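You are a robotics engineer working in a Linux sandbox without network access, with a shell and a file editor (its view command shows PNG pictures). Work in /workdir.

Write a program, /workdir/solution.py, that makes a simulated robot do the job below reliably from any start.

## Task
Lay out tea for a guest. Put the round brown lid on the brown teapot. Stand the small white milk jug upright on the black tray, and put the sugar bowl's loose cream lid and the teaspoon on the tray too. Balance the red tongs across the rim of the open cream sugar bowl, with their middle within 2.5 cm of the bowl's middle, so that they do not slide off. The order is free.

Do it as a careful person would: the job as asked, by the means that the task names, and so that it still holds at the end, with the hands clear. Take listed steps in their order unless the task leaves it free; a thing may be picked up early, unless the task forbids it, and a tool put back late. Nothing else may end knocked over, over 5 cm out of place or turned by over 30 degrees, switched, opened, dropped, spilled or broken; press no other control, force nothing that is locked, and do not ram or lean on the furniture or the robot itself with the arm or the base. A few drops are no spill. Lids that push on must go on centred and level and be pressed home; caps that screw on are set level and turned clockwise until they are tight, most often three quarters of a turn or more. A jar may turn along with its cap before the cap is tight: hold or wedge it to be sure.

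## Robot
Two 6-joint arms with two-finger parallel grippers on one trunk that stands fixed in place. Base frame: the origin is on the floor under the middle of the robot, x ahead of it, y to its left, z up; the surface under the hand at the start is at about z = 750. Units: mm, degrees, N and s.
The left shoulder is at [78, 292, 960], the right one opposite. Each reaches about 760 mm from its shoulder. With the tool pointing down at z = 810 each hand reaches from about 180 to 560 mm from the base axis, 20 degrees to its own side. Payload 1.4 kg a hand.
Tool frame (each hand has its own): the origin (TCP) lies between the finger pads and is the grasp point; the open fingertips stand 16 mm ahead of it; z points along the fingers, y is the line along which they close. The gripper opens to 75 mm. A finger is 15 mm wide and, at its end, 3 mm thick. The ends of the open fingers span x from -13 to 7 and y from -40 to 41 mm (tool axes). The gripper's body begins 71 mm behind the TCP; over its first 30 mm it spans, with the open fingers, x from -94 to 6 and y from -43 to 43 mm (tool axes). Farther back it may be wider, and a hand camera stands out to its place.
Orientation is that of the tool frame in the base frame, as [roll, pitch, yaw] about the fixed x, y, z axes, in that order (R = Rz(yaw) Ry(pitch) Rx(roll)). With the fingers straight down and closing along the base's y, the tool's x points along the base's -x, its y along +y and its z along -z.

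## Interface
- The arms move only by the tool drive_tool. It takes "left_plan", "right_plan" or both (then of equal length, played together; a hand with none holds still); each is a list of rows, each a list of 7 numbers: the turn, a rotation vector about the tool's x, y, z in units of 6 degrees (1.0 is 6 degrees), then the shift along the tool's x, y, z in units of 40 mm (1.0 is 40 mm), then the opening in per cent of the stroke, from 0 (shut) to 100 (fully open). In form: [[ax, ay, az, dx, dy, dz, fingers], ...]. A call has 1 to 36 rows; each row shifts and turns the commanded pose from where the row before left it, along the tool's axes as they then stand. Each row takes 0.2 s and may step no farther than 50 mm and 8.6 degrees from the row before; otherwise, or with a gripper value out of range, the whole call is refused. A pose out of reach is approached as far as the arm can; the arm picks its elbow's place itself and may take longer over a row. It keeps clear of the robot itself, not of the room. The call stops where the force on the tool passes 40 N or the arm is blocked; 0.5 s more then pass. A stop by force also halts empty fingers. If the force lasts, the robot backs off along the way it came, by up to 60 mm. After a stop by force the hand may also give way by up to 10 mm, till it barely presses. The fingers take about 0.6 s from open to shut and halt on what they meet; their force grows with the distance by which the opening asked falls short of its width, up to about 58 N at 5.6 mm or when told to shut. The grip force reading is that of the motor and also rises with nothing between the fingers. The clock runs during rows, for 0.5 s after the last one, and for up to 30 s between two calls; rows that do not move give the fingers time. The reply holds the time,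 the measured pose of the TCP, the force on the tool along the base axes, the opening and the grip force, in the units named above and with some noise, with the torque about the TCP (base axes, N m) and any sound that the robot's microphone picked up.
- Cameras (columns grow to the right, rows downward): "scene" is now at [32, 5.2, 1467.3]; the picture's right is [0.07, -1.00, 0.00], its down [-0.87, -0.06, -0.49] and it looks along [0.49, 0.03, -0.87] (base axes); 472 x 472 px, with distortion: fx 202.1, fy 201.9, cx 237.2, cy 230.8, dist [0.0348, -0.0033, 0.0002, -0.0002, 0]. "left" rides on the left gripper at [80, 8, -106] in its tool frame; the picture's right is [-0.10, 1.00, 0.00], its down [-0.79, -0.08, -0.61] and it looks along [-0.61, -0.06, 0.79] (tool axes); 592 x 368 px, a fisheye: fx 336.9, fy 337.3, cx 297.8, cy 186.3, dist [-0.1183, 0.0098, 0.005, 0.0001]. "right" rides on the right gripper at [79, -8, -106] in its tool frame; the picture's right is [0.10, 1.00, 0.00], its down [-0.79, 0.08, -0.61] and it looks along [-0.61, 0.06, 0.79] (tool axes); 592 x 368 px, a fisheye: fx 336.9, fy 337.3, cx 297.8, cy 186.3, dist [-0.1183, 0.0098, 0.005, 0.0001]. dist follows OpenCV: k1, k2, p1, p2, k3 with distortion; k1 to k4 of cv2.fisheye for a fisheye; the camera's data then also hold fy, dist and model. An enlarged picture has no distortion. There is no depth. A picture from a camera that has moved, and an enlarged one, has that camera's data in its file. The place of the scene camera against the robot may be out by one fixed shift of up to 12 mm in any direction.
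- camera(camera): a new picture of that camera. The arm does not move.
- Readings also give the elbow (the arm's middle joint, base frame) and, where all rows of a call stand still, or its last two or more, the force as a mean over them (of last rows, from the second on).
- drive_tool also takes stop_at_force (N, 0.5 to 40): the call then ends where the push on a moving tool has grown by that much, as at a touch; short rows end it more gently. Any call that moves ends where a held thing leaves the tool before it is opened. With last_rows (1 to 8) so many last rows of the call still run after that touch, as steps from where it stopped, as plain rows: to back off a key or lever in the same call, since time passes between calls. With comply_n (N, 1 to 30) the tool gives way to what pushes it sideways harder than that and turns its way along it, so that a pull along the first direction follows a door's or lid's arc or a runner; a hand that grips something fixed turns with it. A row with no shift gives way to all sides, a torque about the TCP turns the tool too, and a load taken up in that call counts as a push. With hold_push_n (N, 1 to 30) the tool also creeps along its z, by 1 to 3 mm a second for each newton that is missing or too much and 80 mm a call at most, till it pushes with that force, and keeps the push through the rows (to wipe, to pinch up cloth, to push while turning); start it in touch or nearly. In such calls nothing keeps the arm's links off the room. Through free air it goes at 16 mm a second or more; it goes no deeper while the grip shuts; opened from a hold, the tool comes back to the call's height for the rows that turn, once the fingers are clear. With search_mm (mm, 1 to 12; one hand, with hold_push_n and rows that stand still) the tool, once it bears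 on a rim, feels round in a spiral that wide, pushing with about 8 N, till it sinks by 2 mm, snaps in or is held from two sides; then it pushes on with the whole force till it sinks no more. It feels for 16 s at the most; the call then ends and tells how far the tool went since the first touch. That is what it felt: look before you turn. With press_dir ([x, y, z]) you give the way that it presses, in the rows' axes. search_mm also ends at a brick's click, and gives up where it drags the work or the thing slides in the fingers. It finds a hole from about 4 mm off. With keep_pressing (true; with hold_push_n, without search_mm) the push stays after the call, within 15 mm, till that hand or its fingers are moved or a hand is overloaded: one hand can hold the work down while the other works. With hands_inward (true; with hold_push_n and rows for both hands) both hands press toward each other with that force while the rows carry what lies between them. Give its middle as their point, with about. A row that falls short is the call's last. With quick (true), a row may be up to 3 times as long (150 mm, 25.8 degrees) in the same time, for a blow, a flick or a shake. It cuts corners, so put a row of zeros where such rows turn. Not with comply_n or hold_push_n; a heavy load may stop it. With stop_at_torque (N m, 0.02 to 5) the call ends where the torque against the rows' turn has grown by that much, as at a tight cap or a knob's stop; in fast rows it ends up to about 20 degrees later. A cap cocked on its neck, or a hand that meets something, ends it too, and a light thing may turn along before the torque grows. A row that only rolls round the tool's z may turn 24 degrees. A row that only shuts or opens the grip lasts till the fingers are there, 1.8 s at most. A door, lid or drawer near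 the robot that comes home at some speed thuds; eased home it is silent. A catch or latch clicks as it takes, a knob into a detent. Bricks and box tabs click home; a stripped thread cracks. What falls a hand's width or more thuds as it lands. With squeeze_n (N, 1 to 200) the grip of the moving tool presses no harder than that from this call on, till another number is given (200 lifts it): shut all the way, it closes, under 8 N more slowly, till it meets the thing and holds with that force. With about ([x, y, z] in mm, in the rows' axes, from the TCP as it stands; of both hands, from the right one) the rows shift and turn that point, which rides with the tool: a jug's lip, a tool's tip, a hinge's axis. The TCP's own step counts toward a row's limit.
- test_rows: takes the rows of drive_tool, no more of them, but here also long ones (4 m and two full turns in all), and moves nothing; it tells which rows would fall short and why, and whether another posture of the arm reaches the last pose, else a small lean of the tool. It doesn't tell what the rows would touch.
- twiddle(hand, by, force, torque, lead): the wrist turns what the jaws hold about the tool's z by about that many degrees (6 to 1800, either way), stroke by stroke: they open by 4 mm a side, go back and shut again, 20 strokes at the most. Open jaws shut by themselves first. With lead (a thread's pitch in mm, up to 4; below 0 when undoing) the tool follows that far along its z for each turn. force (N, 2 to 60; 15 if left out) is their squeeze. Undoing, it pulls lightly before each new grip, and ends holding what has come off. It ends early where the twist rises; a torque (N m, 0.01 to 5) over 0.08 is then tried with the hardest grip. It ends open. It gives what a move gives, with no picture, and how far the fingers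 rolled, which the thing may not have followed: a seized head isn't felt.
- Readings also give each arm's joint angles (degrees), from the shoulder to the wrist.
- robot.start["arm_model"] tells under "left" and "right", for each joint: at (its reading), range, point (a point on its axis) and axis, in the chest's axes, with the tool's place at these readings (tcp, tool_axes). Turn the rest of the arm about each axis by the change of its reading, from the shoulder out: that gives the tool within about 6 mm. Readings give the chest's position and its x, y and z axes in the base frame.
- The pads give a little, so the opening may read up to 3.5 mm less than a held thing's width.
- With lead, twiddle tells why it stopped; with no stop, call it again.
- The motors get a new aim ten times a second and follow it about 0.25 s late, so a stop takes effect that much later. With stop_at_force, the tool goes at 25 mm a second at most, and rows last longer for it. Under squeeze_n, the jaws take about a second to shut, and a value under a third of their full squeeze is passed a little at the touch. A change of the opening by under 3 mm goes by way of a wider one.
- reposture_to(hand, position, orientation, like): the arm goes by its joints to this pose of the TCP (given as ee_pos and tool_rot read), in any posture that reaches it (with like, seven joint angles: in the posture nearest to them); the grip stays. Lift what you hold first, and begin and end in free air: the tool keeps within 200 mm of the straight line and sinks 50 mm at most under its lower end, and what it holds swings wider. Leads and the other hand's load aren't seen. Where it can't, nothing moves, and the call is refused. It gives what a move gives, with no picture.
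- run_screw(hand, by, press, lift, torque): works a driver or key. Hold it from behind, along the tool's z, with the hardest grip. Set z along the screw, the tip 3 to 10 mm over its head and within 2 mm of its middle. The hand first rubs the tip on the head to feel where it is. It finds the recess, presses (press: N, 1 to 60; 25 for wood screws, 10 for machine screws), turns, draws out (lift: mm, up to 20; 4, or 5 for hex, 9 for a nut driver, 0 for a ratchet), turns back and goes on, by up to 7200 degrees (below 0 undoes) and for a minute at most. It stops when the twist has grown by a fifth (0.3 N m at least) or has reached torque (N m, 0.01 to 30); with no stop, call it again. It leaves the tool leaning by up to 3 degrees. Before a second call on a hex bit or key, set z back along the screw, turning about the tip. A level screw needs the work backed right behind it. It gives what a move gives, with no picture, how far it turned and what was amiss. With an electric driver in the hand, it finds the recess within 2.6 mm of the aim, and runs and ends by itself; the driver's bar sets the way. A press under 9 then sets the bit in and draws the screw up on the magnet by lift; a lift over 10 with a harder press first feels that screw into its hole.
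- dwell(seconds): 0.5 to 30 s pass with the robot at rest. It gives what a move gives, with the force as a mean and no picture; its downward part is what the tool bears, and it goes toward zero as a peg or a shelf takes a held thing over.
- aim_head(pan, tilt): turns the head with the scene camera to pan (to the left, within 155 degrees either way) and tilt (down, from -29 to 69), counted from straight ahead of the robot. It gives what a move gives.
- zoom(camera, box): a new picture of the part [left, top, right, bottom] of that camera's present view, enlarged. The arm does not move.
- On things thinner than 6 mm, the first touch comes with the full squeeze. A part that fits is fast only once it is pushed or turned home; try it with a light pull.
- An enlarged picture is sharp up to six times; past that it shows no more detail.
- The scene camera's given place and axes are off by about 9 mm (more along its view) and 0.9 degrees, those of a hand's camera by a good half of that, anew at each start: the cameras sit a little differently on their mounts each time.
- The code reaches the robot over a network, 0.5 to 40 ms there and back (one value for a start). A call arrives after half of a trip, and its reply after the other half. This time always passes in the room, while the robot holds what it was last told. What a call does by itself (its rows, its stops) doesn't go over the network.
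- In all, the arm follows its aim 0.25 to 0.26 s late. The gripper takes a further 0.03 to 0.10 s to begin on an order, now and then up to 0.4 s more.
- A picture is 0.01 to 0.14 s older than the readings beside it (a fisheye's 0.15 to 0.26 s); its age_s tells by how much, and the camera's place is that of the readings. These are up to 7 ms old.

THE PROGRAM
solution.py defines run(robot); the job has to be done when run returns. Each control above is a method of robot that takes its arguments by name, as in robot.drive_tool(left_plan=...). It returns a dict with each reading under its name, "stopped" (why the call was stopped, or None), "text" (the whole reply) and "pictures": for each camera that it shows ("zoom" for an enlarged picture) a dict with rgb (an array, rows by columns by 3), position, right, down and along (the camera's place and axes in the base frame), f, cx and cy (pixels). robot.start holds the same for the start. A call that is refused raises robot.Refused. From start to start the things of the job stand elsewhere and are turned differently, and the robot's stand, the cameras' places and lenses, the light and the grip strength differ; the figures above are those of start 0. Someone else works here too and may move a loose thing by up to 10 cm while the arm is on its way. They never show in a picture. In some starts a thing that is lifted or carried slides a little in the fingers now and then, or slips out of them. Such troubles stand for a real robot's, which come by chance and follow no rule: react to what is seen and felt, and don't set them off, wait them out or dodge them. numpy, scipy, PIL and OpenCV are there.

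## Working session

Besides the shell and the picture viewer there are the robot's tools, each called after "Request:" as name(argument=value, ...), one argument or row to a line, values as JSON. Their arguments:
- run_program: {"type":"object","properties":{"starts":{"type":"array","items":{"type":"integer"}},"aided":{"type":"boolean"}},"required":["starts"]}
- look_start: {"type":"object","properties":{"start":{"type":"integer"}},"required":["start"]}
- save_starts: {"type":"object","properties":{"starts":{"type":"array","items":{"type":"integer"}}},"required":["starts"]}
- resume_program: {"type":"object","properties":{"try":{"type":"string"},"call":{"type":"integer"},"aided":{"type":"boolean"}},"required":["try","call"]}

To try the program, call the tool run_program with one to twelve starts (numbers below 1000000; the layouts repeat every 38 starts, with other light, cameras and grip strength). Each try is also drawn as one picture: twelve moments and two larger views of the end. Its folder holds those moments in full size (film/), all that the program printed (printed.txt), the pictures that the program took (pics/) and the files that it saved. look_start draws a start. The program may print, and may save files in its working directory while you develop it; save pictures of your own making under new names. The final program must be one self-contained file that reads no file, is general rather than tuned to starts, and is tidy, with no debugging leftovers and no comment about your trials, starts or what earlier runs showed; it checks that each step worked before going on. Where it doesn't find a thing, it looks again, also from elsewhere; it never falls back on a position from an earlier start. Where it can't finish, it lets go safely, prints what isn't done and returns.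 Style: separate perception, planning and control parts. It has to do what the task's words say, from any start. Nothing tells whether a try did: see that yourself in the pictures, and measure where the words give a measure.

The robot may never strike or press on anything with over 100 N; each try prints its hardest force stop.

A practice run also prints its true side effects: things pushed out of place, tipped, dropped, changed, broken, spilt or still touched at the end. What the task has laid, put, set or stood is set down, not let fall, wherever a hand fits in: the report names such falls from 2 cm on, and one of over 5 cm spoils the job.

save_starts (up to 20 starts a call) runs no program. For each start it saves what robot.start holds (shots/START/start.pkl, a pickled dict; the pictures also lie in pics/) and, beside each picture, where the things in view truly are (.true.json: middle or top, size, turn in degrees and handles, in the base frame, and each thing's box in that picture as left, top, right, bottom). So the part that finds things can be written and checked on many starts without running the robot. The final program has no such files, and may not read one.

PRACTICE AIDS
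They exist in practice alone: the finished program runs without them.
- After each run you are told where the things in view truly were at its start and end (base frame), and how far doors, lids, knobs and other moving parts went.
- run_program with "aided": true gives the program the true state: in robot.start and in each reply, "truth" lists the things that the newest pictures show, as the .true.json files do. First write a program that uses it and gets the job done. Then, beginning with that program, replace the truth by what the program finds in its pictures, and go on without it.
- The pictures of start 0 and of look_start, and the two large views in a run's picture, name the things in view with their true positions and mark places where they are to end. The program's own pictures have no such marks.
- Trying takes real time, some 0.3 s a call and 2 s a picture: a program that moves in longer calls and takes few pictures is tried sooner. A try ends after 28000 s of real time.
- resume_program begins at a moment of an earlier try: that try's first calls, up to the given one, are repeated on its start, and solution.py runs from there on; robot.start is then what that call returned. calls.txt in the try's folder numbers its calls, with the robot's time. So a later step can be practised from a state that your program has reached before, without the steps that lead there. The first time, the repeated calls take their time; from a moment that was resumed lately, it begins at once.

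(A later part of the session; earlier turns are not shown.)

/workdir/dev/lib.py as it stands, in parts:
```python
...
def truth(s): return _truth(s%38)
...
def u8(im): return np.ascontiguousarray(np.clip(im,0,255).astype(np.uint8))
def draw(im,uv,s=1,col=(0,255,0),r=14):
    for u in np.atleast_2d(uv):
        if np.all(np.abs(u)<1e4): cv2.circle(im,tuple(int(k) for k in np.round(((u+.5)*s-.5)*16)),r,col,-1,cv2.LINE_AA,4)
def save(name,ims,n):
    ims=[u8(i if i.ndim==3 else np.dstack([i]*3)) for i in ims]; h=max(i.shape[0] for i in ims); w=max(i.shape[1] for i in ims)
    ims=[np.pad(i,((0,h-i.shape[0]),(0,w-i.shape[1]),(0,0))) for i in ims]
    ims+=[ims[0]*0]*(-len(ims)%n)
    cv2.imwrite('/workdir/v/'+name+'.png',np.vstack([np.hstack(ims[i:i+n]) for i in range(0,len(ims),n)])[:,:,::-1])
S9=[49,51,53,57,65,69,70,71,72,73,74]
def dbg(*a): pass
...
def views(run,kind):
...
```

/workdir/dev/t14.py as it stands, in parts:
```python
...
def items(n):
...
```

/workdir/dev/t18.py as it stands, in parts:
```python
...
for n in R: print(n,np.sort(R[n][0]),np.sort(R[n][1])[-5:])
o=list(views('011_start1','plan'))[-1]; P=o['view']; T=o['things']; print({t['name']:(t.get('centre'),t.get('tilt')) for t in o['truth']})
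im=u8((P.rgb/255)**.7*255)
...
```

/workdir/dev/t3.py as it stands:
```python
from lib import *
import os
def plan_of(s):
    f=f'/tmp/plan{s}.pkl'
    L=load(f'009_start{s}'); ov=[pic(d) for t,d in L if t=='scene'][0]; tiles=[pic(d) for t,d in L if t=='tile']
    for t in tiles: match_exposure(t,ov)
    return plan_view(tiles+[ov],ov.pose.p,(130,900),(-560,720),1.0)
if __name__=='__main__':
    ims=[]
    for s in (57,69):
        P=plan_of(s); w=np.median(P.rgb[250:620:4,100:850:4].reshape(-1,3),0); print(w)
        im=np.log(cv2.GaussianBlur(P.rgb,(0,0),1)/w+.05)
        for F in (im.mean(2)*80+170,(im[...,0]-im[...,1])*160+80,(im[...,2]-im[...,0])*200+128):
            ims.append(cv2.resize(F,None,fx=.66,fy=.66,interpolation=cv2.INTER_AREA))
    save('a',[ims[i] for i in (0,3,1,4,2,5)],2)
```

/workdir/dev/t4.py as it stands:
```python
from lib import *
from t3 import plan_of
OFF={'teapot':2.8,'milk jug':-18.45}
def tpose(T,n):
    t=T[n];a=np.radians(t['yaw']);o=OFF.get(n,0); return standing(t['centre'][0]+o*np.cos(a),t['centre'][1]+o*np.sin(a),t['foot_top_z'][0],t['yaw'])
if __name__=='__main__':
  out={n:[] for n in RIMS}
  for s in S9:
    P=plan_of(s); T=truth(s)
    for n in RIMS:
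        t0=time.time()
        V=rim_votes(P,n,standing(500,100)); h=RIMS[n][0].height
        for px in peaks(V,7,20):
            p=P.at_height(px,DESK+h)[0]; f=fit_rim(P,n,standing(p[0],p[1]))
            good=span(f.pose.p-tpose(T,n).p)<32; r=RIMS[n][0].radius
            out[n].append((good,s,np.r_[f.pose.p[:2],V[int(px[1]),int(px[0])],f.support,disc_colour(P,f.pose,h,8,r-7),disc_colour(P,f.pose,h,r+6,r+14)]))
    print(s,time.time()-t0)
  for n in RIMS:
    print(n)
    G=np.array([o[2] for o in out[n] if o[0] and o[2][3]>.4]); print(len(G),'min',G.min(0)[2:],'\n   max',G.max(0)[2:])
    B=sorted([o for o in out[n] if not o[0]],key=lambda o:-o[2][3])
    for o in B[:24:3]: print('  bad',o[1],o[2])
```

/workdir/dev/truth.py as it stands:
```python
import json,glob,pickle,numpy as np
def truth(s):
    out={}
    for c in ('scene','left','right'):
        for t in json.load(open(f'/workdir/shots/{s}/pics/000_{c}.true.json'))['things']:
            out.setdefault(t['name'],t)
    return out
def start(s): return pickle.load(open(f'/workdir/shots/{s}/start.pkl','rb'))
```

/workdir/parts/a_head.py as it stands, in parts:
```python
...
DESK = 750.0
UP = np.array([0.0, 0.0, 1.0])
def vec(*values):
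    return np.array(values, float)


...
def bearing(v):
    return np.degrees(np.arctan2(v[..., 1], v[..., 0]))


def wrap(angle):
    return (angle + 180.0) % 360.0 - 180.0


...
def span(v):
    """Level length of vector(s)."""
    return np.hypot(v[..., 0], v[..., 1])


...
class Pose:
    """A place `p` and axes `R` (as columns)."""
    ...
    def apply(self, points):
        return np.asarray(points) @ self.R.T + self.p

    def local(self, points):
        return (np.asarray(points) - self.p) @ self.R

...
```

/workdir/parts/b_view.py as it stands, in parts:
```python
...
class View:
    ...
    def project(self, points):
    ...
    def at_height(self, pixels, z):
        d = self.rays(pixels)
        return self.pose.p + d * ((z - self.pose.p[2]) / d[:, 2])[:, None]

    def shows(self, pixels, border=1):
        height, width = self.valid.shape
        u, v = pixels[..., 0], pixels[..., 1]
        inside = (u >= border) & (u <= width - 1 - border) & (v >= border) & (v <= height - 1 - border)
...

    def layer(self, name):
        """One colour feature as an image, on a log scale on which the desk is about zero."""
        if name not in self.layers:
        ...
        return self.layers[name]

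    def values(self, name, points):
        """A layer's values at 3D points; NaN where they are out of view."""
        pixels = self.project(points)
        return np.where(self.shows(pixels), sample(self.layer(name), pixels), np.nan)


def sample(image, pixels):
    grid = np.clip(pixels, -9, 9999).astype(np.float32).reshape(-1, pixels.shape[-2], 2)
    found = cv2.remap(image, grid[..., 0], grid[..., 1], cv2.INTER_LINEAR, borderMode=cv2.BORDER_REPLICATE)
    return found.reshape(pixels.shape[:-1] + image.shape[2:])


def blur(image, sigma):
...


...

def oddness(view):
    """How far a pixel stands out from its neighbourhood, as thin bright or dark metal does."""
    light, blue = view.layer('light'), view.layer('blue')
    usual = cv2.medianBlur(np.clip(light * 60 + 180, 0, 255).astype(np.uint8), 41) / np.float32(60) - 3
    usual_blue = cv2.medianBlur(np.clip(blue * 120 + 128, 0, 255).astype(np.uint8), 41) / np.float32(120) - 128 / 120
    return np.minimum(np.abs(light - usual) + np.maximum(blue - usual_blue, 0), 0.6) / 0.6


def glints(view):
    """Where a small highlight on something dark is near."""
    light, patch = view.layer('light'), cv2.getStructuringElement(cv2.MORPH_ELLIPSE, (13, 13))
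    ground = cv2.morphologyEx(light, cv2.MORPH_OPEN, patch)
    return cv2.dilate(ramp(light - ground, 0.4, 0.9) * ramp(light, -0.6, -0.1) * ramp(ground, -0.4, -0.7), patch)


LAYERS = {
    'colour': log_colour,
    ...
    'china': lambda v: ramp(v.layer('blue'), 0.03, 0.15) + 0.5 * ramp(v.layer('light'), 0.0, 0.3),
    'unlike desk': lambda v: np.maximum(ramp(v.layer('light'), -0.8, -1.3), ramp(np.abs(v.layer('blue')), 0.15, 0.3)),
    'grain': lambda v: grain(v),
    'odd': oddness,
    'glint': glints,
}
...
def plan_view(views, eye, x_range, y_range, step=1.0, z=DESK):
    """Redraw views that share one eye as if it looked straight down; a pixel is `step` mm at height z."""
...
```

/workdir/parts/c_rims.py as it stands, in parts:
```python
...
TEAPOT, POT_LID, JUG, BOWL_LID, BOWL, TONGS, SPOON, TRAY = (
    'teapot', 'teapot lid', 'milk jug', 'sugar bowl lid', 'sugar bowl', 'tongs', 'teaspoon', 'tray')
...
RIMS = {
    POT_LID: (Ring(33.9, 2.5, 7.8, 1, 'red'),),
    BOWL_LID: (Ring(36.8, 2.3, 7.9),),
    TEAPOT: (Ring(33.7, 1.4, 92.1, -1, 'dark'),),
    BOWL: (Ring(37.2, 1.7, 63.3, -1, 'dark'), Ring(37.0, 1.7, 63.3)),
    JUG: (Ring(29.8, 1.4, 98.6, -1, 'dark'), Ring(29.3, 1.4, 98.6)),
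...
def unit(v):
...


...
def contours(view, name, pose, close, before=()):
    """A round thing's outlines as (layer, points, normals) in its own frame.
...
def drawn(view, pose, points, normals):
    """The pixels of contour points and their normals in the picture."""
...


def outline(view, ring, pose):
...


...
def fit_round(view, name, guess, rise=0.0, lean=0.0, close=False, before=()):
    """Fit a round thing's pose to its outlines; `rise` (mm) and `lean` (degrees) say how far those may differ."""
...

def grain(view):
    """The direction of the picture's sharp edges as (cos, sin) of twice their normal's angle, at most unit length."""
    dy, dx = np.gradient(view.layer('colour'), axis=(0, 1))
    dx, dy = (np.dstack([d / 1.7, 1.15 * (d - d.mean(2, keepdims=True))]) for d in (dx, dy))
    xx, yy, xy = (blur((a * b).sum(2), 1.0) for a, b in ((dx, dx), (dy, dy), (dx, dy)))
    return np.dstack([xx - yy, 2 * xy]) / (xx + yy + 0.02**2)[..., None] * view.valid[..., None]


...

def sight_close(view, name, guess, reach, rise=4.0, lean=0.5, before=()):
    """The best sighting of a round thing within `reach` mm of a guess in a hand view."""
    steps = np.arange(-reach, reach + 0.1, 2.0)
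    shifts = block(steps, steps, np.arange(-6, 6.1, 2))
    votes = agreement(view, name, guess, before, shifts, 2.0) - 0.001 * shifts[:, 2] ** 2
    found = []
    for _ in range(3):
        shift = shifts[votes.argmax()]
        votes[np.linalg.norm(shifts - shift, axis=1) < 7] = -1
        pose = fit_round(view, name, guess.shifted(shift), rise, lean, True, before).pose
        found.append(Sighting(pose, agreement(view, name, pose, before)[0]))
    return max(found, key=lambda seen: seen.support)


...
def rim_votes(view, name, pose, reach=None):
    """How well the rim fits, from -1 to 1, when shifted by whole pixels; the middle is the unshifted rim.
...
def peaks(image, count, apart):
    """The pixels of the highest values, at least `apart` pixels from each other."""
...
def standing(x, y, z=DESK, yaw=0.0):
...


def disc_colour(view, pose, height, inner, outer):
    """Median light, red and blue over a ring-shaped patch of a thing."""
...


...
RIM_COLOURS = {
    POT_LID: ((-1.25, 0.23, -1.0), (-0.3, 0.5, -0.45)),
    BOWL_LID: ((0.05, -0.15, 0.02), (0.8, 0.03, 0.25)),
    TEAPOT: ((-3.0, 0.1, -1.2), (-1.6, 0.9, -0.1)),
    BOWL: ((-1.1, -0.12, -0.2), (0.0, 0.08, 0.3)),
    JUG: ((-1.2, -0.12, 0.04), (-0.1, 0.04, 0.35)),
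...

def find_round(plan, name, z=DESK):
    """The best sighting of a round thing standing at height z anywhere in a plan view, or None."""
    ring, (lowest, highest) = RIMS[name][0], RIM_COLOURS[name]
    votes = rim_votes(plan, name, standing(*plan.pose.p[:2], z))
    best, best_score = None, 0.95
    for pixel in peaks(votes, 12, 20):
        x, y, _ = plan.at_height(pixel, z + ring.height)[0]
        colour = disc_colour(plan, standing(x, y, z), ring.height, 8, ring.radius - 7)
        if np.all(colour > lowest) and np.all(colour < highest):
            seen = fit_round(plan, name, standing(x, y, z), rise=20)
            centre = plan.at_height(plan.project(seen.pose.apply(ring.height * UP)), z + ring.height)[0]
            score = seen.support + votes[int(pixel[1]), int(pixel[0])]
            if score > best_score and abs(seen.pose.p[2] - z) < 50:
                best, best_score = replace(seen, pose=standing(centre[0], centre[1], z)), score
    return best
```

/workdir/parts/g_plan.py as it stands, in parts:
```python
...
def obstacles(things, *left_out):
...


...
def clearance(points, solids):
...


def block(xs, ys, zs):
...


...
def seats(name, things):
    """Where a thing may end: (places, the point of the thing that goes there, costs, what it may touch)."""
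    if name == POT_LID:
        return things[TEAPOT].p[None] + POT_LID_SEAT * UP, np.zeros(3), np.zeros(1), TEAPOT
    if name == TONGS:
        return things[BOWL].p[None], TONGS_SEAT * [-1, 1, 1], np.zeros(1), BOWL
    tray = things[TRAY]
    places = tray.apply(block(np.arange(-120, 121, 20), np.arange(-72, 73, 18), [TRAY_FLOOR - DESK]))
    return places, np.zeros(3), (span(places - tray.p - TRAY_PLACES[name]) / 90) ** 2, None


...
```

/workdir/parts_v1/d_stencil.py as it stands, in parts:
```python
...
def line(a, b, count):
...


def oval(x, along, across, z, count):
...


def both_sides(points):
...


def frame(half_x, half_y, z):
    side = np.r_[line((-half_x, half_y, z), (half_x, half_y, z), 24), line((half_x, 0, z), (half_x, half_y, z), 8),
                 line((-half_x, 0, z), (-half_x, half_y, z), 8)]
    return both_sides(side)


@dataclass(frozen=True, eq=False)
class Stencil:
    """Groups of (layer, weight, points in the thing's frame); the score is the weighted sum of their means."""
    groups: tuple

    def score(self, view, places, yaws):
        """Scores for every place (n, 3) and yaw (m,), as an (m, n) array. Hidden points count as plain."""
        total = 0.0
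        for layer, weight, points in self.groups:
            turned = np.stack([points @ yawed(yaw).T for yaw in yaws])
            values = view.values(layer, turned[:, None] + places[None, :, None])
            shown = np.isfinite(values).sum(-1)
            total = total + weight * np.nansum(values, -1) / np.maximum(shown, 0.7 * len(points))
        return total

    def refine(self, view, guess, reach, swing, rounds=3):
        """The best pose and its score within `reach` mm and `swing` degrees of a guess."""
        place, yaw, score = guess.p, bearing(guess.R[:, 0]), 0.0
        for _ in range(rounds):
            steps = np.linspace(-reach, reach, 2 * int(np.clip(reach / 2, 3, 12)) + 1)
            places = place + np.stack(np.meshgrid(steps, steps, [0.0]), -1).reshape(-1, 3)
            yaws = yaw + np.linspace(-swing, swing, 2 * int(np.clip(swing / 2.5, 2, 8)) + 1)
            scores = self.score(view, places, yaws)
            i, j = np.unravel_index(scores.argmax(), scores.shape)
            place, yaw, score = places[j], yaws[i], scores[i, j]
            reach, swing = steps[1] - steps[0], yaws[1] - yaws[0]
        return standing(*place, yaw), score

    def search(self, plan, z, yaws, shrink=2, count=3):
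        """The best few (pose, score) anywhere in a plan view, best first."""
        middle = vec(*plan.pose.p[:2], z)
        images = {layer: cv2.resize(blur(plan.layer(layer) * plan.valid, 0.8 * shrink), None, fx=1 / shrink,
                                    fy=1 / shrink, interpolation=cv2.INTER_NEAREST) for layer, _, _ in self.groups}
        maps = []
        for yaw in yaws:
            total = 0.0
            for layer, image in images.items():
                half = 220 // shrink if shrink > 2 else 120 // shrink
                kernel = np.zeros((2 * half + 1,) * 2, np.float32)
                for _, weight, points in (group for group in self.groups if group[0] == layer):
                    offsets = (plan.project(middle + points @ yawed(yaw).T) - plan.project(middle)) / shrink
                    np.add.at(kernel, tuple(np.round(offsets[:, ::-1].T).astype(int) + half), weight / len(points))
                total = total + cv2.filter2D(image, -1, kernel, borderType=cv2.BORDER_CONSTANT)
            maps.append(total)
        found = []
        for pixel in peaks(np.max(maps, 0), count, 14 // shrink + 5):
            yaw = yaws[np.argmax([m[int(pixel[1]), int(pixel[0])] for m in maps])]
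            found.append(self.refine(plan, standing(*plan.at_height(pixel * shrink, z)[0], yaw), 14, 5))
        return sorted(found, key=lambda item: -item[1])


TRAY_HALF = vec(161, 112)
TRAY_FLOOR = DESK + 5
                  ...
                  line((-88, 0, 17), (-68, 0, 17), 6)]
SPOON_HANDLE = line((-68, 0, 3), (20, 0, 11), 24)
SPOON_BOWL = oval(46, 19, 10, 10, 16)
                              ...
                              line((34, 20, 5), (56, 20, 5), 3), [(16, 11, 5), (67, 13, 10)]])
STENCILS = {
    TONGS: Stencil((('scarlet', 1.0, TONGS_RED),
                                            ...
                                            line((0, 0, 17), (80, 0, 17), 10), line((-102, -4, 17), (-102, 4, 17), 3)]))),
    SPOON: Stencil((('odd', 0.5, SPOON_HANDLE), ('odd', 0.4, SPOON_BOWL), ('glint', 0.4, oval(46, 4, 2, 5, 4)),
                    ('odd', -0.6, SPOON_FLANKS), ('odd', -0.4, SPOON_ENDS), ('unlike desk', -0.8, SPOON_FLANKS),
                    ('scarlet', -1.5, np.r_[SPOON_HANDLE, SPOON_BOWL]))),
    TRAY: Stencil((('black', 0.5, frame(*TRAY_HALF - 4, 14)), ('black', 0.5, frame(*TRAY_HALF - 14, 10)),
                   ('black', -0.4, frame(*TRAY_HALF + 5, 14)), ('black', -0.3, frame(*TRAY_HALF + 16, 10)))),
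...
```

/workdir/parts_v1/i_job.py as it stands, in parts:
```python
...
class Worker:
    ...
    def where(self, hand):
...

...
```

View /workdir/v/a.png

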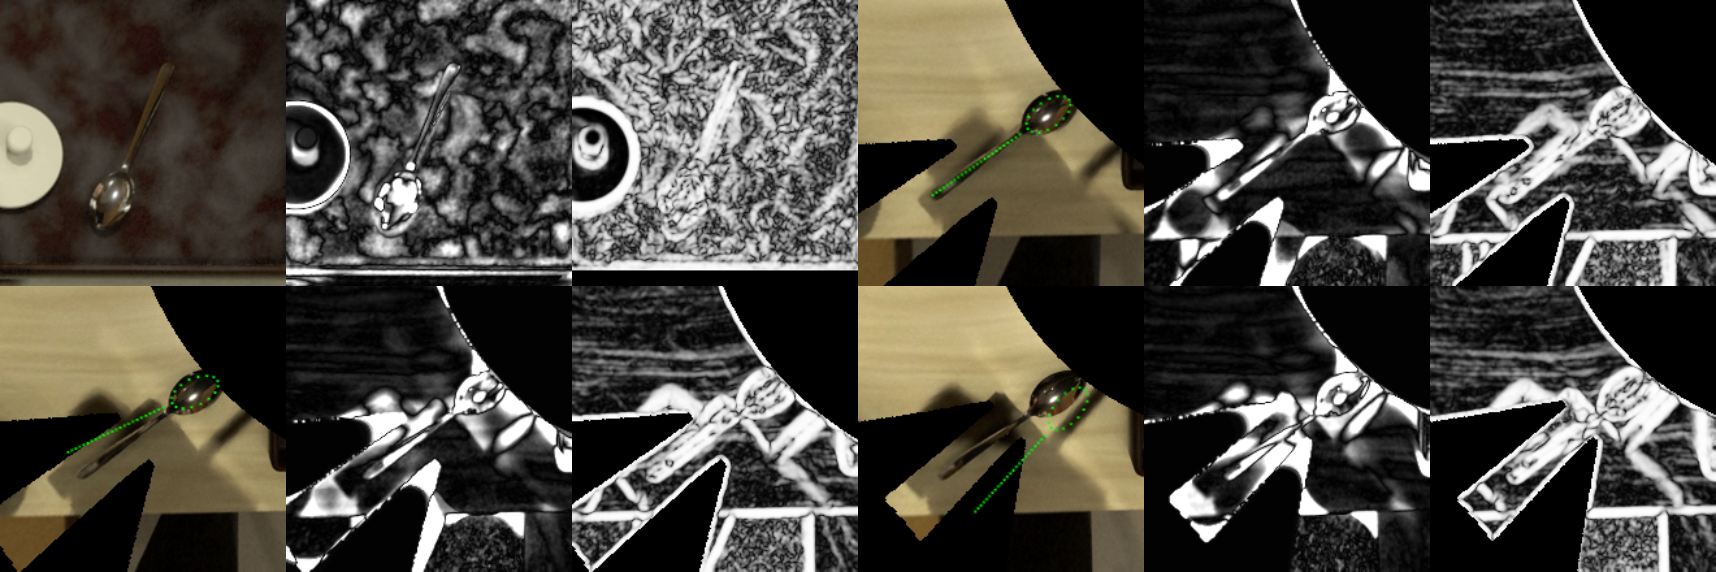

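```bash
cd /workdir && python3 - <<'E'
s=open('parts/c_rims.py').read()
a=s.index('def grain('); b=s.index('def sight_close(')
s=s[:a]+'''def grain(view, faint):
    """The direction of edges as (cos, sin) of twice their normal's angle; `faint` ones get half length."""
    dy, dx = np.gradient(view.layer('colour'), axis=(0, 1))
    dx, dy = (np.dstack([d / 1.7, 1.15 * (d - d.mean(2, keepdims=True))]) for d in (dx, dy))
    xx, yy, xy = (blur((a * b).sum(2), 1.0) for a, b in ((dx, dx), (dy, dy), (dx, dy)))
    return np.dstack([xx - yy, 2 * xy]) / (xx + yy + faint**2)[..., None] * view.valid[..., None]


def along_edges(view, edges, pose, points, normals, shifts):
    """How well an image of edge directions runs along an outline, up to 1, for each shift of it."""
    x, y = drawn(view, pose, points, normals)[1].T
    pixels = view.project(pose.apply(points) + shifts[:, None])
    shown = view.shows(pixels)
    agree = (sample(edges, pixels) * np.c_[x * x - y * y, 2 * x * y]).sum(-1)
    return (agree * shown).sum(1) / np.maximum(shown.sum(1), max(0.6 * len(points), 40))


def agreement(view, name, pose, before=(), shifts=np.zeros((1, 3)), spread=0.5):
    _, points, normals = contours(view, name, pose, True, before)[0]
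    return along_edges(view, blur(view.layer('edges'), spread), pose, points, normals, shifts)


'''+s[b:]
s=s.replace("shifts = block(steps, steps, np.arange(-6, 6.1, 2))","shifts = block(steps, steps, np.arange(-1.5 * rise, 1.5 * rise + 0.1, 2))").replace('- 0.001 * shifts[:, 2] ** 2','- 0.016 * (shifts[:, 2] / max(rise, 1)) ** 2')
open('parts/c_rims.py','w').write(s)
s=open('parts/b_view.py').read().replace("    'grain': lambda v: grain(v),\n","    'edges': lambda v: grain(v, 0.02),\n    'bold edges': lambda v: grain(v, FAINT),\n")+'\nFAINT=0.1\n'; open('parts/b_view.py','w').write(s)
s=open('parts/d_stencil.py').read()
s=s.replace('''the score is the weighted sum of their means."""
    groups: tuple
''','''the score is the weighted sum of their means.

    An outline, as (weight, points, normals), adds how well the picture's edges run along it.
    """
    groups: tuple
    outline: tuple = None
''').replace('''0.7 * len(points))
        return total
''','''0.7 * len(points))
        if self.outline:
            weight, points, normals = self.outline
            total = total + weight * np.stack([along_edges(view, view.layer('bold edges'), standing(*places[0], yaw),
                                                           points, normals, places - places[0]) for yaw in yaws])
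        return total
''').replace('''STENCILS = {''','''SPOON_SIDE = np.r_[line((-66, 4.8, 3), (-40, 4, 5), 9), line((-37, 3.9, 5), (18, 2.2, 10), 16), oval(46, 23, 14, 11, 28)[1:13]]
SPOON_NORMALS = unit(np.cross(UP, np.gradient(SPOON_SIDE, axis=0)))
SPOON_OUTLINE = both_sides(SPOON_SIDE), both_sides(SPOON_NORMALS)
STENCILS = {''')
open('parts/d_stencil.py','w').write(s)
E
cd dev && cat > t19.py <<'E'
import lib
from lib import *
from t3 import plan_of
from t4 import tpose
V=list(views('011_start1','plan')); o=V[-1]; P=o['view']; T=o['things']; H=[o for o in views('011_start1','hand') if o['i'] in (107,112,117)]
S=STENCILS[SPOON]; S2=Stencil((),(1.0,*SPOON_OUTLINE)); PL=[plan_of(s) for s in S9]; C=[S.search(Q,750,np.arange(0,360,7.5),count=8) for Q in PL]
rng=np.random.default_rng(0)
for F in (0.05,0.1,0.16):
    lib.FAINT=F; ims=[]
    for Q in PL+[P,V[0]['view']]: Q.layers.pop('bold edges',0)
    p,sc=S2.refine(P,T[SPOON],20,12); print(F,'tray',p.p,bearing(p.R[:,0]).round(),sc.round(2),'empty',vec(*[S2.refine(V[0]['view'],standing(*T[TRAY].p[:2]+rng.uniform(-30,30,2),755,rng.uniform(0,360)),20,12)[1] for k in range(8)]))
    def show(Q,q):
        im=u8((Q.rgb/255)**.6*255); draw(im,Q.project(q.apply(SPOON_OUTLINE[0])),r=5); u=Q.project(q.p).astype(int); ims.append(cv2.resize(im[max(u[1]-80,0):u[1]+80,max(u[0]-80,0):u[0]+80],None,fx=2,fy=2))
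    show(P,p)
    for o in H:
        v=o['view']; p=H[0]['things'][SPOON]; Q=plan_view([v],v.pose.p,(p.p[0]-110,p.p[0]+110),(p.p[1]-110,p.p[1]+110),z=757)
        q,sc=S2.refine(Q,p,20,12); print('  ',o['i'],q.p,bearing(q.R[:,0]).round(),sc.round(2)); show(Q,q)
    out=[]
    for s,Q,c in zip(S9,PL,C):
        t=tpose(truth(s),SPOON); r=[(S2.refine(Q,p,6,5),sc) for p,sc in c]
        ok=[span(p.p-t.p)<35 and abs(wrap(bearing(p.R[:,0])-bearing(t.R[:,0])))<15 for (p,e),sc in r]
        b=max((x for x,k in zip(r,ok) if k),key=lambda x:x[0][1]+x[1]); f=max((x for x,k in zip(r,ok) if not k),key=lambda x:x[0][1]+x[1]); out.append((b[0][1],b[1],f[0][1],f[1])); show(Q,b[0][0])
    print(np.array(out).T)
    if F==.1: save('a',ims,5)
E
python3 t19.py
```

```text
0.05 tray [ 396.13 -302.43  755.  ] 155.0 0.67 empty [0.15 0.11 0.12 0.16 0.15 0.14 0.12 0.2 ]
   107 [327.11 -17.56 750.  ] -53.0 0.8
   112 [326.44 -17.56 750.  ] -53.0 0.83
   117 [326.44 -16.89 750.  ] -53.0 0.78
[[0.76 0.8  0.77 0.74 0.79 0.83 0.83 0.74 0.87 0.88 0.78]
 [0.81 1.21 1.18 0.93 1.15 1.22 1.2  1.13 1.18 1.23 0.99]
 [0.43 0.24 0.21 0.26 0.4  0.21 0.4  0.37 0.49 0.71 0.24]
 [0.8  0.71 0.73 0.75 0.8  0.73 0.78 0.83 0.78 0.85 0.76]]
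0.1 tray [ 396.13 -302.43  755.  ] 155.0 0.55 empty [0.07 0.08 0.08 0.07 0.07 0.06 0.06 0.07]
   107 [327.33 -17.56 750.  ] -53.0 0.68
   112 [326.67 -17.56 750.  ] -53.0 0.72
   117 [326.44 -16.89 750.  ] -53.0 0.72
[[0.65 0.71 0.66 0.66 0.72 0.74 0.75 0.63 0.79 0.8  0.69]
 [0.81 1.21 1.18 0.93 1.15 1.22 1.2  1.13 1.18 1.23 0.99]
 [0.41 0.14 0.18 0.19 0.31 0.18 0.32 0.29 0.39 0.64 0.21]
 [0.8  0.76 0.75 0.75 0.8  0.73 0.78 0.83 0.78 0.85 0.76]]
0.16 tray [ 395.68 -302.43  755.  ] 156.0 0.42 empty [0.05 0.04 0.05 0.04 0.05 0.05 0.05 0.03]
   107 [327.33 -17.56 750.  ] -53.0 0.55
   112 [327.78 -19.11 750.  ] -53.0 0.59
   117 [326.44 -16.89 750.  ] -53.0 0.64
[[0.55 0.59 0.54 0.56 0.62 0.63 0.65 0.51 0.68 0.68 0.58]
 [0.81 1.21 1.18 0.93 1.15 1.22 1.2  1.13 1.18 1.23 0.99]
 [0.32 0.13 0.16 0.15 0.24 0.15 0.26 0.22 0.3  0.54 0.18]
 [0.8  0.76 0.75 0.75 0.8  0.73 0.77 0.83 0.78 0.85 0.76]]
```

View /workdir/v/a.png

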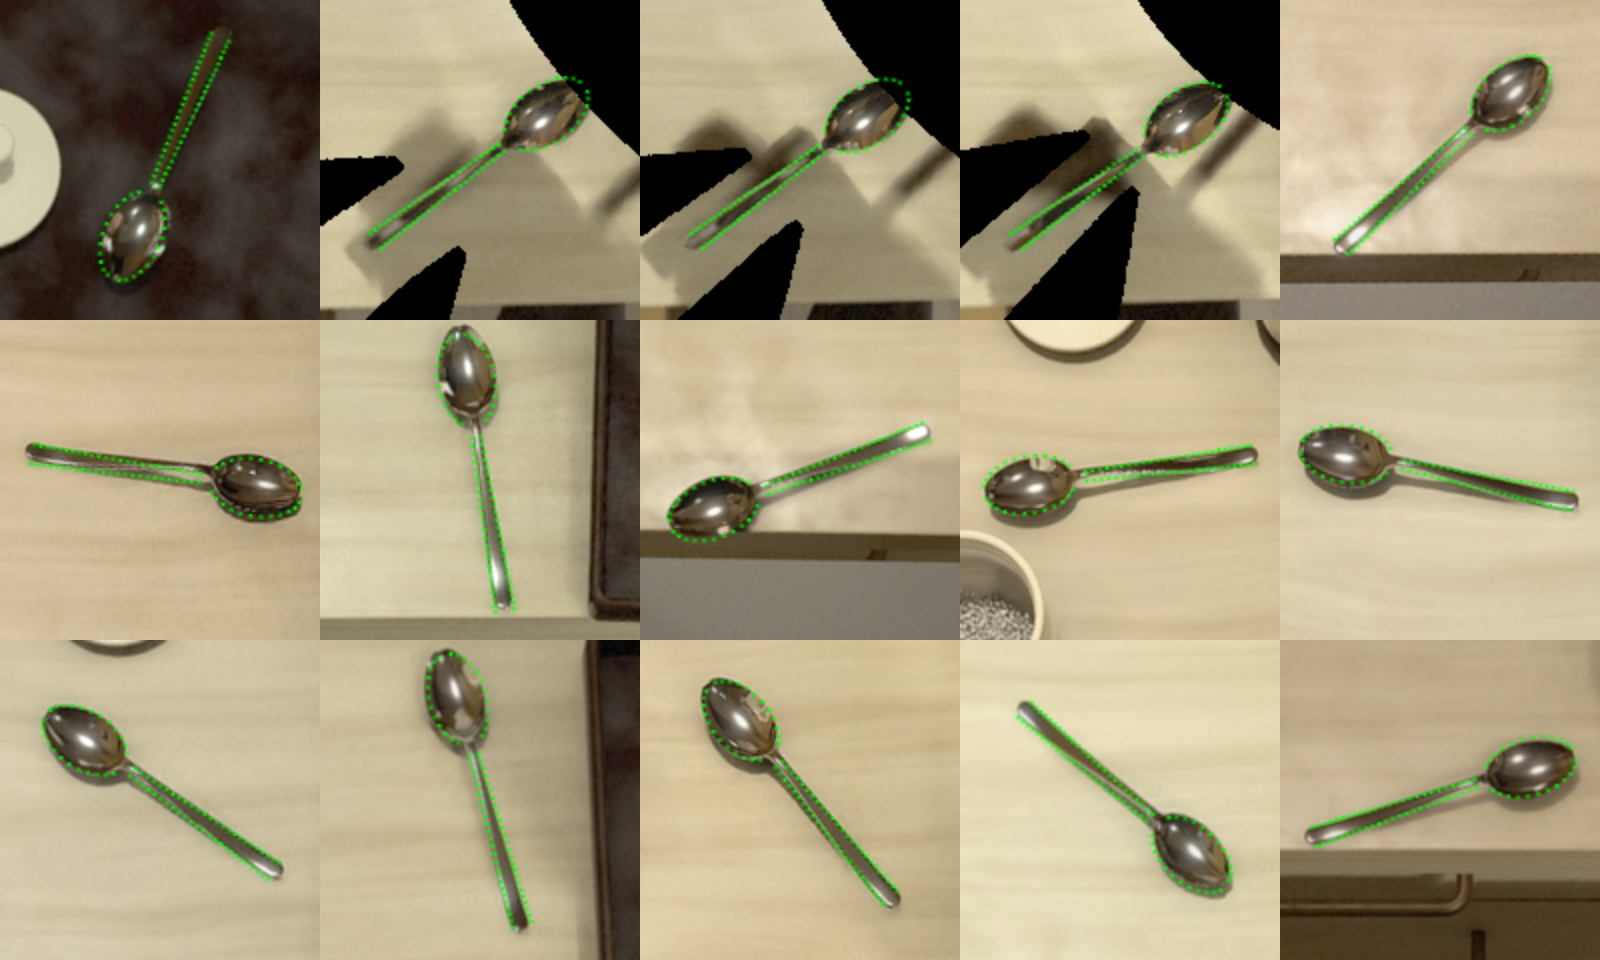

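```bash
cd /workdir && python3 - <<'E'
s=open('parts/b_view.py').read().replace('\nFAINT=0.1\n','').replace('FAINT','0.08')
a=s.index('def oddness('); b=s.index('def glints(')
s=s[:a]+s[b:]
a=s.index("    'unlike desk'"); b=s.index("    'edges'")
s=s[:a]+s[b:]
s=s.replace("    'odd': oddness,\n","").replace("lambda v: grain(v, ","lambda v: edge_directions(v, ")
s=s.replace('''LAYERS = {''','''def edge_directions(view, faint):
    """Edges as (cos, sin) of twice their normal's angle, at most of unit length; `faint` ones get half that."""
    dy, dx = np.gradient(view.layer('colour'), axis=(0, 1))
    dx, dy = (np.dstack([d / 1.7, 1.15 * (d - d.mean(2, keepdims=True))]) for d in (dx, dy))
    xx, yy, xy = (blur((a * b).sum(2), 1.0) for a, b in ((dx, dx), (dy, dy), (dx, dy)))
    return np.dstack([xx - yy, 2 * xy]) / (xx + yy + faint**2)[..., None] * view.valid[..., None]


LAYERS = {''')
s=s.replace('''        return np.where(self.shows(pixels), sample(self.layer(name), pixels), np.nan)
''','''        return np.where(self.shows(pixels), sample(self.layer(name), pixels), np.nan)

    def without(self, layer):
        """The same view with the places where a layer is high marked as not valid."""
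        other = copy.copy(self)
        other.valid = self.valid & (cv2.dilate(self.layer(layer), np.ones((7, 7))) < 0.5)
        return other
''')
open('parts/b_view.py','w').write(s)

s=open('parts/c_rims.py').read()
a=s.index('def grain('); b=s.index('def sight_close(')
s=s[:a]+'''def edge_weights(view, pose, points, normals):
    """What an image of edge directions holds where its edges run along an outline."""
    x, y = drawn(view, pose, points, normals)[1].T
    return np.c_[x * x - y * y, 2 * x * y]


def weighted_mean(view, image, points, weights):
    """The mean of an image times weights over points (..., n, 3); it counts for less where few are in view."""
    pixels = view.project(points)
    shown = view.shows(pixels)
    values = (sample(image, pixels).reshape(*shown.shape, -1) * weights).sum(-1)
    return (values * shown).sum(-1) / np.maximum(shown.sum(-1), 0.6 * len(weights))


def agreement(view, name, pose, before=(), shifts=np.zeros((1, 3)), spread=0.5):
    """How well a close view's edges run along a round thing's outlines, up to 1, for each shift of the thing."""
    _, points, normals = contours(view, name, pose, True, before)[0]
    return weighted_mean(view, blur(view.layer('edges'), spread), pose.apply(points) + shifts[:, None],
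                         edge_weights(view, pose, points, normals))


'''+s[b:]
s=s.replace('''def find_round(plan, name, z=DESK):
    """The best sighting of a round thing standing at height z anywhere in a plan view, or None."""
    ring, (lowest, highest) = RIMS[name][0], RIM_COLOURS[name]
    votes = rim_votes(plan, name, standing(*plan.pose.p[:2], z))
''','''def has_colour(view, name, pose, height):
    lowest, highest = RIM_COLOURS[name]
    colour = disc_colour(view, pose, height, 8, RIMS[name][0].radius - 7)
    return np.all(colour > lowest) and np.all(colour < highest)


def find_round(plan, name):
    """The likeliest pose of a round thing on the desk anywhere in a plan view, or None."""
    height = RIMS[name][0].height
    votes = rim_votes(plan, name, standing(*plan.pose.p[:2]))
''')
a=s.index('    best, best_score = None, 0.95')
s=s[:a]+'''    best, best_score = None, 0.38
    for pixel in peaks(votes, 12, 20):
        pose = standing(*plan.at_height(pixel, DESK + height)[0, :2])
        if has_colour(plan, name, pose, height):
            pose = fit_round(plan, name, pose).pose
            score = agreement(plan, name, pose, spread=1.0)[0]
            if score > best_score:
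                best, best_score = standing(*pose.p[:2]), score
    return best
'''
open('parts/c_rims.py','w').write(s)

s=open('parts/d_stencil.py').read()
a=s.index('@dataclass(frozen=True, eq=False)'); b=s.index('    def refine(')
s=s[:a]+'''@dataclass(frozen=True, eq=False)
class Stencil:
    """Groups of (layer, weight, points) and outlines as (weight, points, normals), in the thing's frame."""
    groups: tuple
    outlines: tuple = ()

    def terms(self, view, pose):
        """(layer, points, weights) for a thing at a pose; its score is the sum of their weighted means."""
        return ([(layer, pose.apply(points), np.full((len(points), 1), weight)) for layer, weight, points in self.groups]
                + [('bold edges', pose.apply(points), weight * edge_weights(view, pose, points, normals))
                   for weight, points, normals in self.outlines])

    def score(self, view, places, yaws):
        """Scores for every place (n, 3) and yaw (m,), as an (m, n) array."""
        middle = places.mean(0)
        return np.stack([sum(weighted_mean(view, view.layer(layer), points + (places - middle)[:, None], weights)
                             for layer, points, weights in self.terms(view, standing(*middle, yaw))) for yaw in yaws])

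'''+s[b:]
a=s.index('        images = {layer'); b=s.index('        found = []')
s=s[:a]+'''        half, images, maps = 250 // shrink if shrink > 2 else 120 // shrink, {}, []
        for layer in {term[0] for term in self.terms(plan, standing(*middle))}:
            image = np.atleast_3d(plan.layer(layer)) * plan.valid[..., None]
            images[layer] = [blur(channel, 0.8 * shrink)[::shrink, ::shrink].copy() for channel in cv2.split(image)]
        for yaw in yaws:
            kernels = {layer: np.zeros((2 * half + 1, 2 * half + 1, len(images[layer])), np.float32) for layer in images}
            for layer, points, weights in self.terms(plan, standing(*middle, yaw)):
                offsets = np.round((plan.project(points) - plan.project(middle)) / shrink).astype(int) + half
                np.add.at(kernels[layer], (offsets[:, 1], offsets[:, 0]), weights / len(points))
            maps.append(sum(cv2.filter2D(image, -1, kernel, borderType=cv2.BORDER_CONSTANT)
                            for layer in images for image, kernel in zip(images[layer], cv2.split(kernels[layer]))))
'''+s[b:]
a=s.index('SPOON_HANDLE = '); b=s.index('STENCILS = {')
s=s[:a]+'''SPOON_HANDLE = np.r_[line((-66, 4.8, 3), (-40, 4, 5), 7), line((-36, 3.9, 5), (18, 2.2, 10), 12)]
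SPOON_BOWL = oval(46, 23, 14, 11, 28)[1:13]
'''+s[b:]
a=s.index("    SPOON: Stencil("); b=s.index("    TRAY: Stencil(")
s=s[:a]+'''    SPOON: Stencil((('glint', 0.2, oval(46, 5, 3, 5, 6)), ('scarlet', -1.5, np.r_[SPOON_HANDLE, SPOON_BOWL])),
                   (sides(0.5, SPOON_HANDLE), sides(0.5, SPOON_BOWL), sides(-0.2, line((-96, 4, 2), (-78, 4, 2), 5)))),
'''+s[b:]
s=s.replace('''def frame(''','''def sides(weight, points):
    """An outline along a line of points and its mirror image."""
    return weight, both_sides(points), both_sides(unit(np.cross(UP, np.gradient(points, axis=0))))


def frame(''')
open('parts/d_stencil.py','w').write(s)
E
cat > parts/e_scene.py <<'E'


# ---- The whole desk ----

POT_LID_SEAT = 84.0
TONGS_SEAT = 59.0
# The middle of the tongs in their own frame, and the height at which each flat thing shows best.
TONGS_MIDDLE = vec(-3, 4, 0)
SEEN_AT = {JUG: 98.6, BOWL_LID: 8.0, POT_LID: 8.0, SPOON: 8.0, TONGS: 17.0}


def on_tray(tray, points, margin=0.0):
    return bool(np.all(np.abs(tray.local(points)[..., :2]) < TRAY_HALF - 4 - margin))


def at_level(view, name, pose, z):
    """The pose of a thing seen at `pose` if it truly stands at height z."""
    x, y, _ = view.at_height(view.project(pose.apply(SEEN_AT[name] * UP)), z + SEEN_AT[name])[0]
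    return Pose(vec(x, y, z), pose.R)


def lid_on(teapot):
    return standing(*teapot.p + POT_LID_SEAT * UP)


def still_at(plan, name, guess, reach=12, before=()):
    """The pose of a round thing that a plan view shows near a guess, or None."""
    seen = guess and sight_close(plan, name, guess, reach, 0.0, 0.0, before)
    return standing(*seen.pose.p) if seen and seen.support > 0.55 else None


def find_teapot(plan, known):
    """The teapot's pose and whether its lid is on it; the pose is None if it isn't found."""
    if pose := find_round(plan, TEAPOT):
        return pose, False
    blobs = [standing(*plan.at_height(pixel, DESK + 55)[0, :2]) for pixel in peaks(blur(plan.layer('brown'), 25), 2, 90)]
    for guess in [known] * bool(known) + blobs:
        pose = still_at(plan, TEAPOT, guess, 20, [(POT_LID, lid_on(guess))])
        if pose and has_colour(plan, POT_LID, lid_on(pose), 8):
            return pose, True
    return None, False


def find_spoon(plan, things, doubts):
    """The likeliest spoon; places where a close look showed none count for less."""
    others = obstacles(things, TRAY)
    best, best_score = None, 0.45
    for pose, score in STENCILS[SPOON].search(plan, DESK, np.arange(0, 360, 5.0), count=8):
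        score -= 0.15 * sum(span(pose.p - place) < 25 for place in doubts)
        if score > best_score and clearance(pose.apply(np.r_[SPOON_HANDLE, SPOON_BOWL]), others) > -6:
            best, best_score = pose, score
    dbg('  spoon', best_score)
    return best


def find_tongs(plan, things):
    pose, score = STENCILS[TONGS].search(plan, DESK, np.arange(0, 360, 7.5))[0]
    if score < 0.35:
        return None
    raised = at_level(plan, TONGS, pose, DESK + TONGS_SEAT)
    if BOWL in things and span(raised.p - things[BOWL].p) < 55:
        pose, score = STENCILS[TONGS].refine(plan, raised, 12, 5)
    dbg('  tongs', score)
    return pose


def read_desk(plan, known, doubts=()):
    """The poses of all things of the job that a plan view shows; `known` tells where they last were."""
    things, plain = {}, plan.without('scarlet')
    tray, score = STENCILS[TRAY].search(plan, DESK, np.arange(0, 180, 4.0), shrink=4)[0]
    if score > 0.55:
        things[TRAY] = tray
    for name in (BOWL, JUG, BOWL_LID):
        things[name] = still_at(plain, name, known.get(name)) or find_round(plain, name)
    things[TEAPOT], covered = find_teapot(plan, known.get(TEAPOT))
    things[POT_LID] = lid_on(things[TEAPOT]) if covered else find_round(plan, POT_LID)
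    things = {name: pose for name, pose in things.items() if pose}
    for name, yaw_of in ((TEAPOT, yaw_of_teapot), (JUG, yaw_of_jug)):
        if name in things:
            things[name] = standing(*things[name].p, yaw_of(plan, things[name].p))
    if tongs := find_tongs(plan, things):
        things[TONGS] = tongs
    if spoon := find_spoon(plan, things, doubts):
        things[SPOON] = spoon
    for name in SEEN_AT.keys() & things.keys():
        if TRAY in things and things[name].p[2] < TRAY_FLOOR and on_tray(tray, things[name].p):
            things[name] = at_level(plan, name, things[name], TRAY_FLOOR)
    return things
E
cd dev; cat > t20.py <<'E'
from lib import *
import lib
from t3 import plan_of
from t4 import tpose
lib.dbg=lambda *a: print(*[round(float(x),2) if not isinstance(x,str) else x for x in a],end='')
for s in S9:
    P=plan_of(s); t=time.time(); T=read_desk(P,{}); t=time.time()-t; G=truth(s)
    E={n:(G_:=tpose(G,n)).local(p.p)[:2] if 0 else p.p[:2]-tpose(G,n).p[:2] for n,p in T.items() if n!=TRAY}; m=np.median(list(E.values()),0)
    print('',s,len(T),'%.1fs'%t,{n[-6:]:int(span(e-m)) for n,e in E.items()},[int(wrap(bearing(T[n].R[:,0])-G[n]['yaw'])) for n in (TEAPOT,JUG,TONGS,SPOON)], (tpose(G,TONGS).p-T[TONGS].p+np.r_[m,0])@T[TONGS].R, 'false spoons',vec(*[sc for p,sc in STENCILS[SPOON].search(P,750,np.arange(0,360,5.),count=8) if span(p.p-T[SPOON].p)>40][:2]))
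o=list(views('011_start1','plan'))[-1]
for k in (o['things'],{}): print({n:np.r_[p.p,bearing(p.R[:,0])].round().tolist() for n,p in read_desk(o['view'],k).items()})
E
python3 t20.py
```

```text
Traceback (most recent call last):
  File "/workdir/dev/t20.py", line 7, in <module>
    P=plan_of(s); t=time.time(); T=read_desk(P,{}); t=time.time()-t; G=truth(s)
                                   ~~~~~~~~~^^^^^^
  File "/workdir/parts/e_scene.py", line 81, in read_desk
    if tongs := find_tongs(plan, things):
                ~~~~~~~~~~^^^^^^^^^^^^^^
  File "/workdir/parts/e_scene.py", line 60, in find_tongs
    raised = at_level(plan, TONGS, pose, DESK + TONGS_SEAT)
  File "/workdir/parts/e_scene.py", line 19, in at_level
    return Pose(vec(x, y, z), pose.R)
                ~~~^^^^^^^^^
  File "/workdir/parts/a_head.py", line 24, in vec
    return np.array(values, float)
           ~~~~~~~~^^^^^^^^^^^^^^^
ValueError: setting an array element with a sequence. The requested array has an inhomogeneous shape after 1 dimensions. The detected shape was (3,) + inhomogeneous part.
```

```bash
cd /workdir && cat dev/t11.py && python3 - <<'E'
s=open('parts/g_plan.py').read()
s=s.replace('''POT_LID_SEAT = 84.0
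TONGS_SEAT = vec(8, 0, -59)
''','').replace("TONGS_SEAT * [-1, 1, 1]","TONGS_MIDDLE - TONGS_SEAT * UP")
open('parts/g_plan.py','w').write(s)
E
cd dev; python3 t20.py
```

```text
from lib import *
from t4 import tpose
def true_things(s):
    T=truth(s); th={n:tpose(T,n) for n in RIMS}; th[SPOON]=tpose(T,SPOON); th[TRAY]=tpose(T,'leather tray'); t=tpose(T,TONGS); th[TONGS]=Pose(t.apply([0,-8,0]),t.R); return th
def desc(P):
    g=P.grasp; return '%s%.0f/%.0f %.1f'%(P.hand[0],np.degrees(np.arcsin(-g.R[2,0])),wrap(bearing(g.R[:,1])-90-bearing(g.p-SHOULDERS[P.hand])),P.cost)
if __name__=='__main__':
  for s in range(38):
    th=true_things(s); o=[]; t0=time.time(); todo=[POT_LID,BOWL_LID,SPOON,JUG,TONGS]
    while todo:
        best=None
        for n in todo:
            P=plan_move(n,th)
            if P and (best is None or P.cost<best.cost-3): best=P
            if best and best.cost<8: break
        if not best: o.append('FAIL '+str(todo)); break
        n=best.name; th[n]=best.release@best.grasp.inverse()@th[n]; todo.remove(n); o.append({POT_LID:'P',BOWL_LID:'B',SPOON:'S',JUG:'J',TONGS:'T'}[n]+':'+desc(best))
    print(s,' | '.join(o),'%.0fs'%(time.time()-t0),flush=True)
  tongs 0.83  spoon 0.94 49 8 5.9s {'r bowl': 1, 'lk jug': 3, 'wl lid': 0, 'teapot': 7, 'ot lid': 2, 'tongs': 9, 'aspoon': 2} [0, -1, 0, 0] [-1.01  9.07  0.  ] false spoons [0.73 0.67]
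  tongs 0.89  spoon 0.91 51 8 5.9s {'r bowl': 3, 'lk jug': 1, 'wl lid': 0, 'teapot': 2, 'ot lid': 2, 'tongs': 4, 'aspoon': 1} [0, 2, 0, 0] [2.68 3.7  0.  ] false spoons [0.79 0.66]
  tongs 0.89  spoon 0.97 53 8 5.6s {'r bowl': 1, 'lk jug': 1, 'wl lid': 0, 'teapot': 5, 'ot lid': 3, 'tongs': 9, 'aspoon': 2} [3, 0, 0, 0] [-1.33  9.89  0.  ] false spoons [0.73 0.67]
  tongs 0.88  spoon 0.89 57 8 5.1s {'r bowl': 5, 'lk jug': 3, 'wl lid': 1, 'teapot': 6, 'ot lid': 1, 'tongs': 3, 'aspoon': 4} [0, -3, -1, 0] [-0.07  3.28  0.  ] false spoons [0.74 0.7 ]
  tongs 0.82  spoon 0.97 65 8 4.5s {'r bowl': 4, 'lk jug': 4, 'wl lid': 0, 'teapot': 9, 'ot lid': 6, 'tongs': 6, 'aspoon': 2} [18, -3, 0, 0] [-0.52  6.2   0.  ] false spoons [0.79 0.67]
  tongs 0.84  spoon 1.02 69 8 4.7s {'r bowl': 0, 'lk jug': 4, 'wl lid': 5, 'teapot': 1, 'ot lid': 0, 'tongs': 10, 'aspoon': 1} [0, 3, 0, 0] [ 3.   10.41  0.  ] false spoons [0.76 0.71]
  tongs 0.84  spoon 1.03 70 8 5.5s {'r bowl': 1, 'lk jug': 2, 'wl lid': 0, 'teapot': 1, 'ot lid': 0, 'tongs': 9, 'aspoon': 0} [3, 0, 0, 0] [4.47 8.23 0.  ] false spoons [0.74 0.68]
  tongs 0.91  spoon 0.85 71 8 5.8s {'r bowl': 0, 'lk jug': 4, 'wl lid': 2, 'teapot': 3, 'ot lid': 0, 'tongs': 9, 'aspoon': 3} [4, 0, 0, 0] [2.45 9.42 0.  ] false spoons [0.72 0.62]
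  tongs 0.86  spoon 1.04 72 8 5.9s {'r bowl': 4, 'lk jug': 8, 'wl lid': 7, 'teapot': 8, 'ot lid': 1, 'tongs': 18, 'aspoon': 6} [2, -10, 1, 0] [ 0.4  18.22  0.  ] false spoons [0.66 0.66]
  tongs 0.7  spoon 1.05 73 8 6.1s {'r bowl': 2, 'lk jug': 5, 'wl lid': 2, 'teapot': 8, 'ot lid': 0, 'tongs': 9, 'aspoon': 1} [1, 1, 1, 0] [-3.19  8.54  0.  ] false spoons [0.69 0.68]
  tongs 0.94  spoon 0.94 74 8 6.2s {'r bowl': 0, 'lk jug': 1, 'wl lid': 0, 'teapot': 1, 'ot lid': 0, 'tongs': 9, 'aspoon': 1} [0, 0, 0, 1] [3.2  8.54 0.  ] false spoons [0.76 0.69]
  tongs 0.89  spoon 0.71{'tray': [411.0, -273.0, 750.0, 90.0], 'sugar bowl': [298.0, 132.0, 750.0, 0.0], 'milk jug': [594.0, -54.0, 750.0, 177.0], 'sugar bowl lid': [386.0, -208.0, 761.0, 0.0], 'teapot': [643.0, 388.0, 750.0, -93.0], 'teapot lid': [643.0, 388.0, 834.0, 0.0], 'tongs': [305.0, 121.0, 809.0, -35.0], 'teaspoon': [398.0, -303.0, 755.0, 155.0]}
  tongs 0.89  spoon 0.71{'tray': [411.0, -273.0, 750.0, 90.0], 'sugar bowl': [298.0, 132.0, 750.0, 0.0], 'milk jug': [594.0, -54.0, 750.0, 177.0], 'sugar bowl lid': [389.0, -211.0, 755.0, 0.0], 'teapot': [642.0, 387.0, 750.0, -93.0], 'teapot lid': [642.0, 387.0, 834.0, 0.0], 'tongs': [305.0, 121.0, 809.0, -35.0], 'teaspoon': [398.0, -303.0, 755.0, 155.0]}
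```

```bash
cd /workdir/dev; cat > t21.py <<'E'
from lib import *
from t3 import plan_of
ims=[]
for s in S9[:8]:
    P=plan_of(s); T=read_desk(P,{}); oth=obstacles(T,TRAY,SPOON); k=0
    for p,sc in STENCILS[SPOON].search(P,750,np.arange(0,360,5.),count=8):
        if span(p.p-T[SPOON].p)<40 or k>1: continue
        k+=1; im=u8(P.rgb); draw(im,P.project(p.apply(both_sides(np.r_[SPOON_HANDLE,SPOON_BOWL]))),r=8); u=P.project(p.p).astype(int); im=im[max(u[1]-90,0):u[1]+90,max(u[0]-90,0):u[0]+90].copy()
        cv2.putText(im,'%.2f %d,%d c%d'%(sc,*p.p[:2],clearance(p.apply(np.r_[SPOON_HANDLE,SPOON_BOWL]),oth)),(2,12),0,.45,(0,255,255)); ims.append(im)
save('a',ims,8)
E
python3 t21.py
```

```text
(no output)
```

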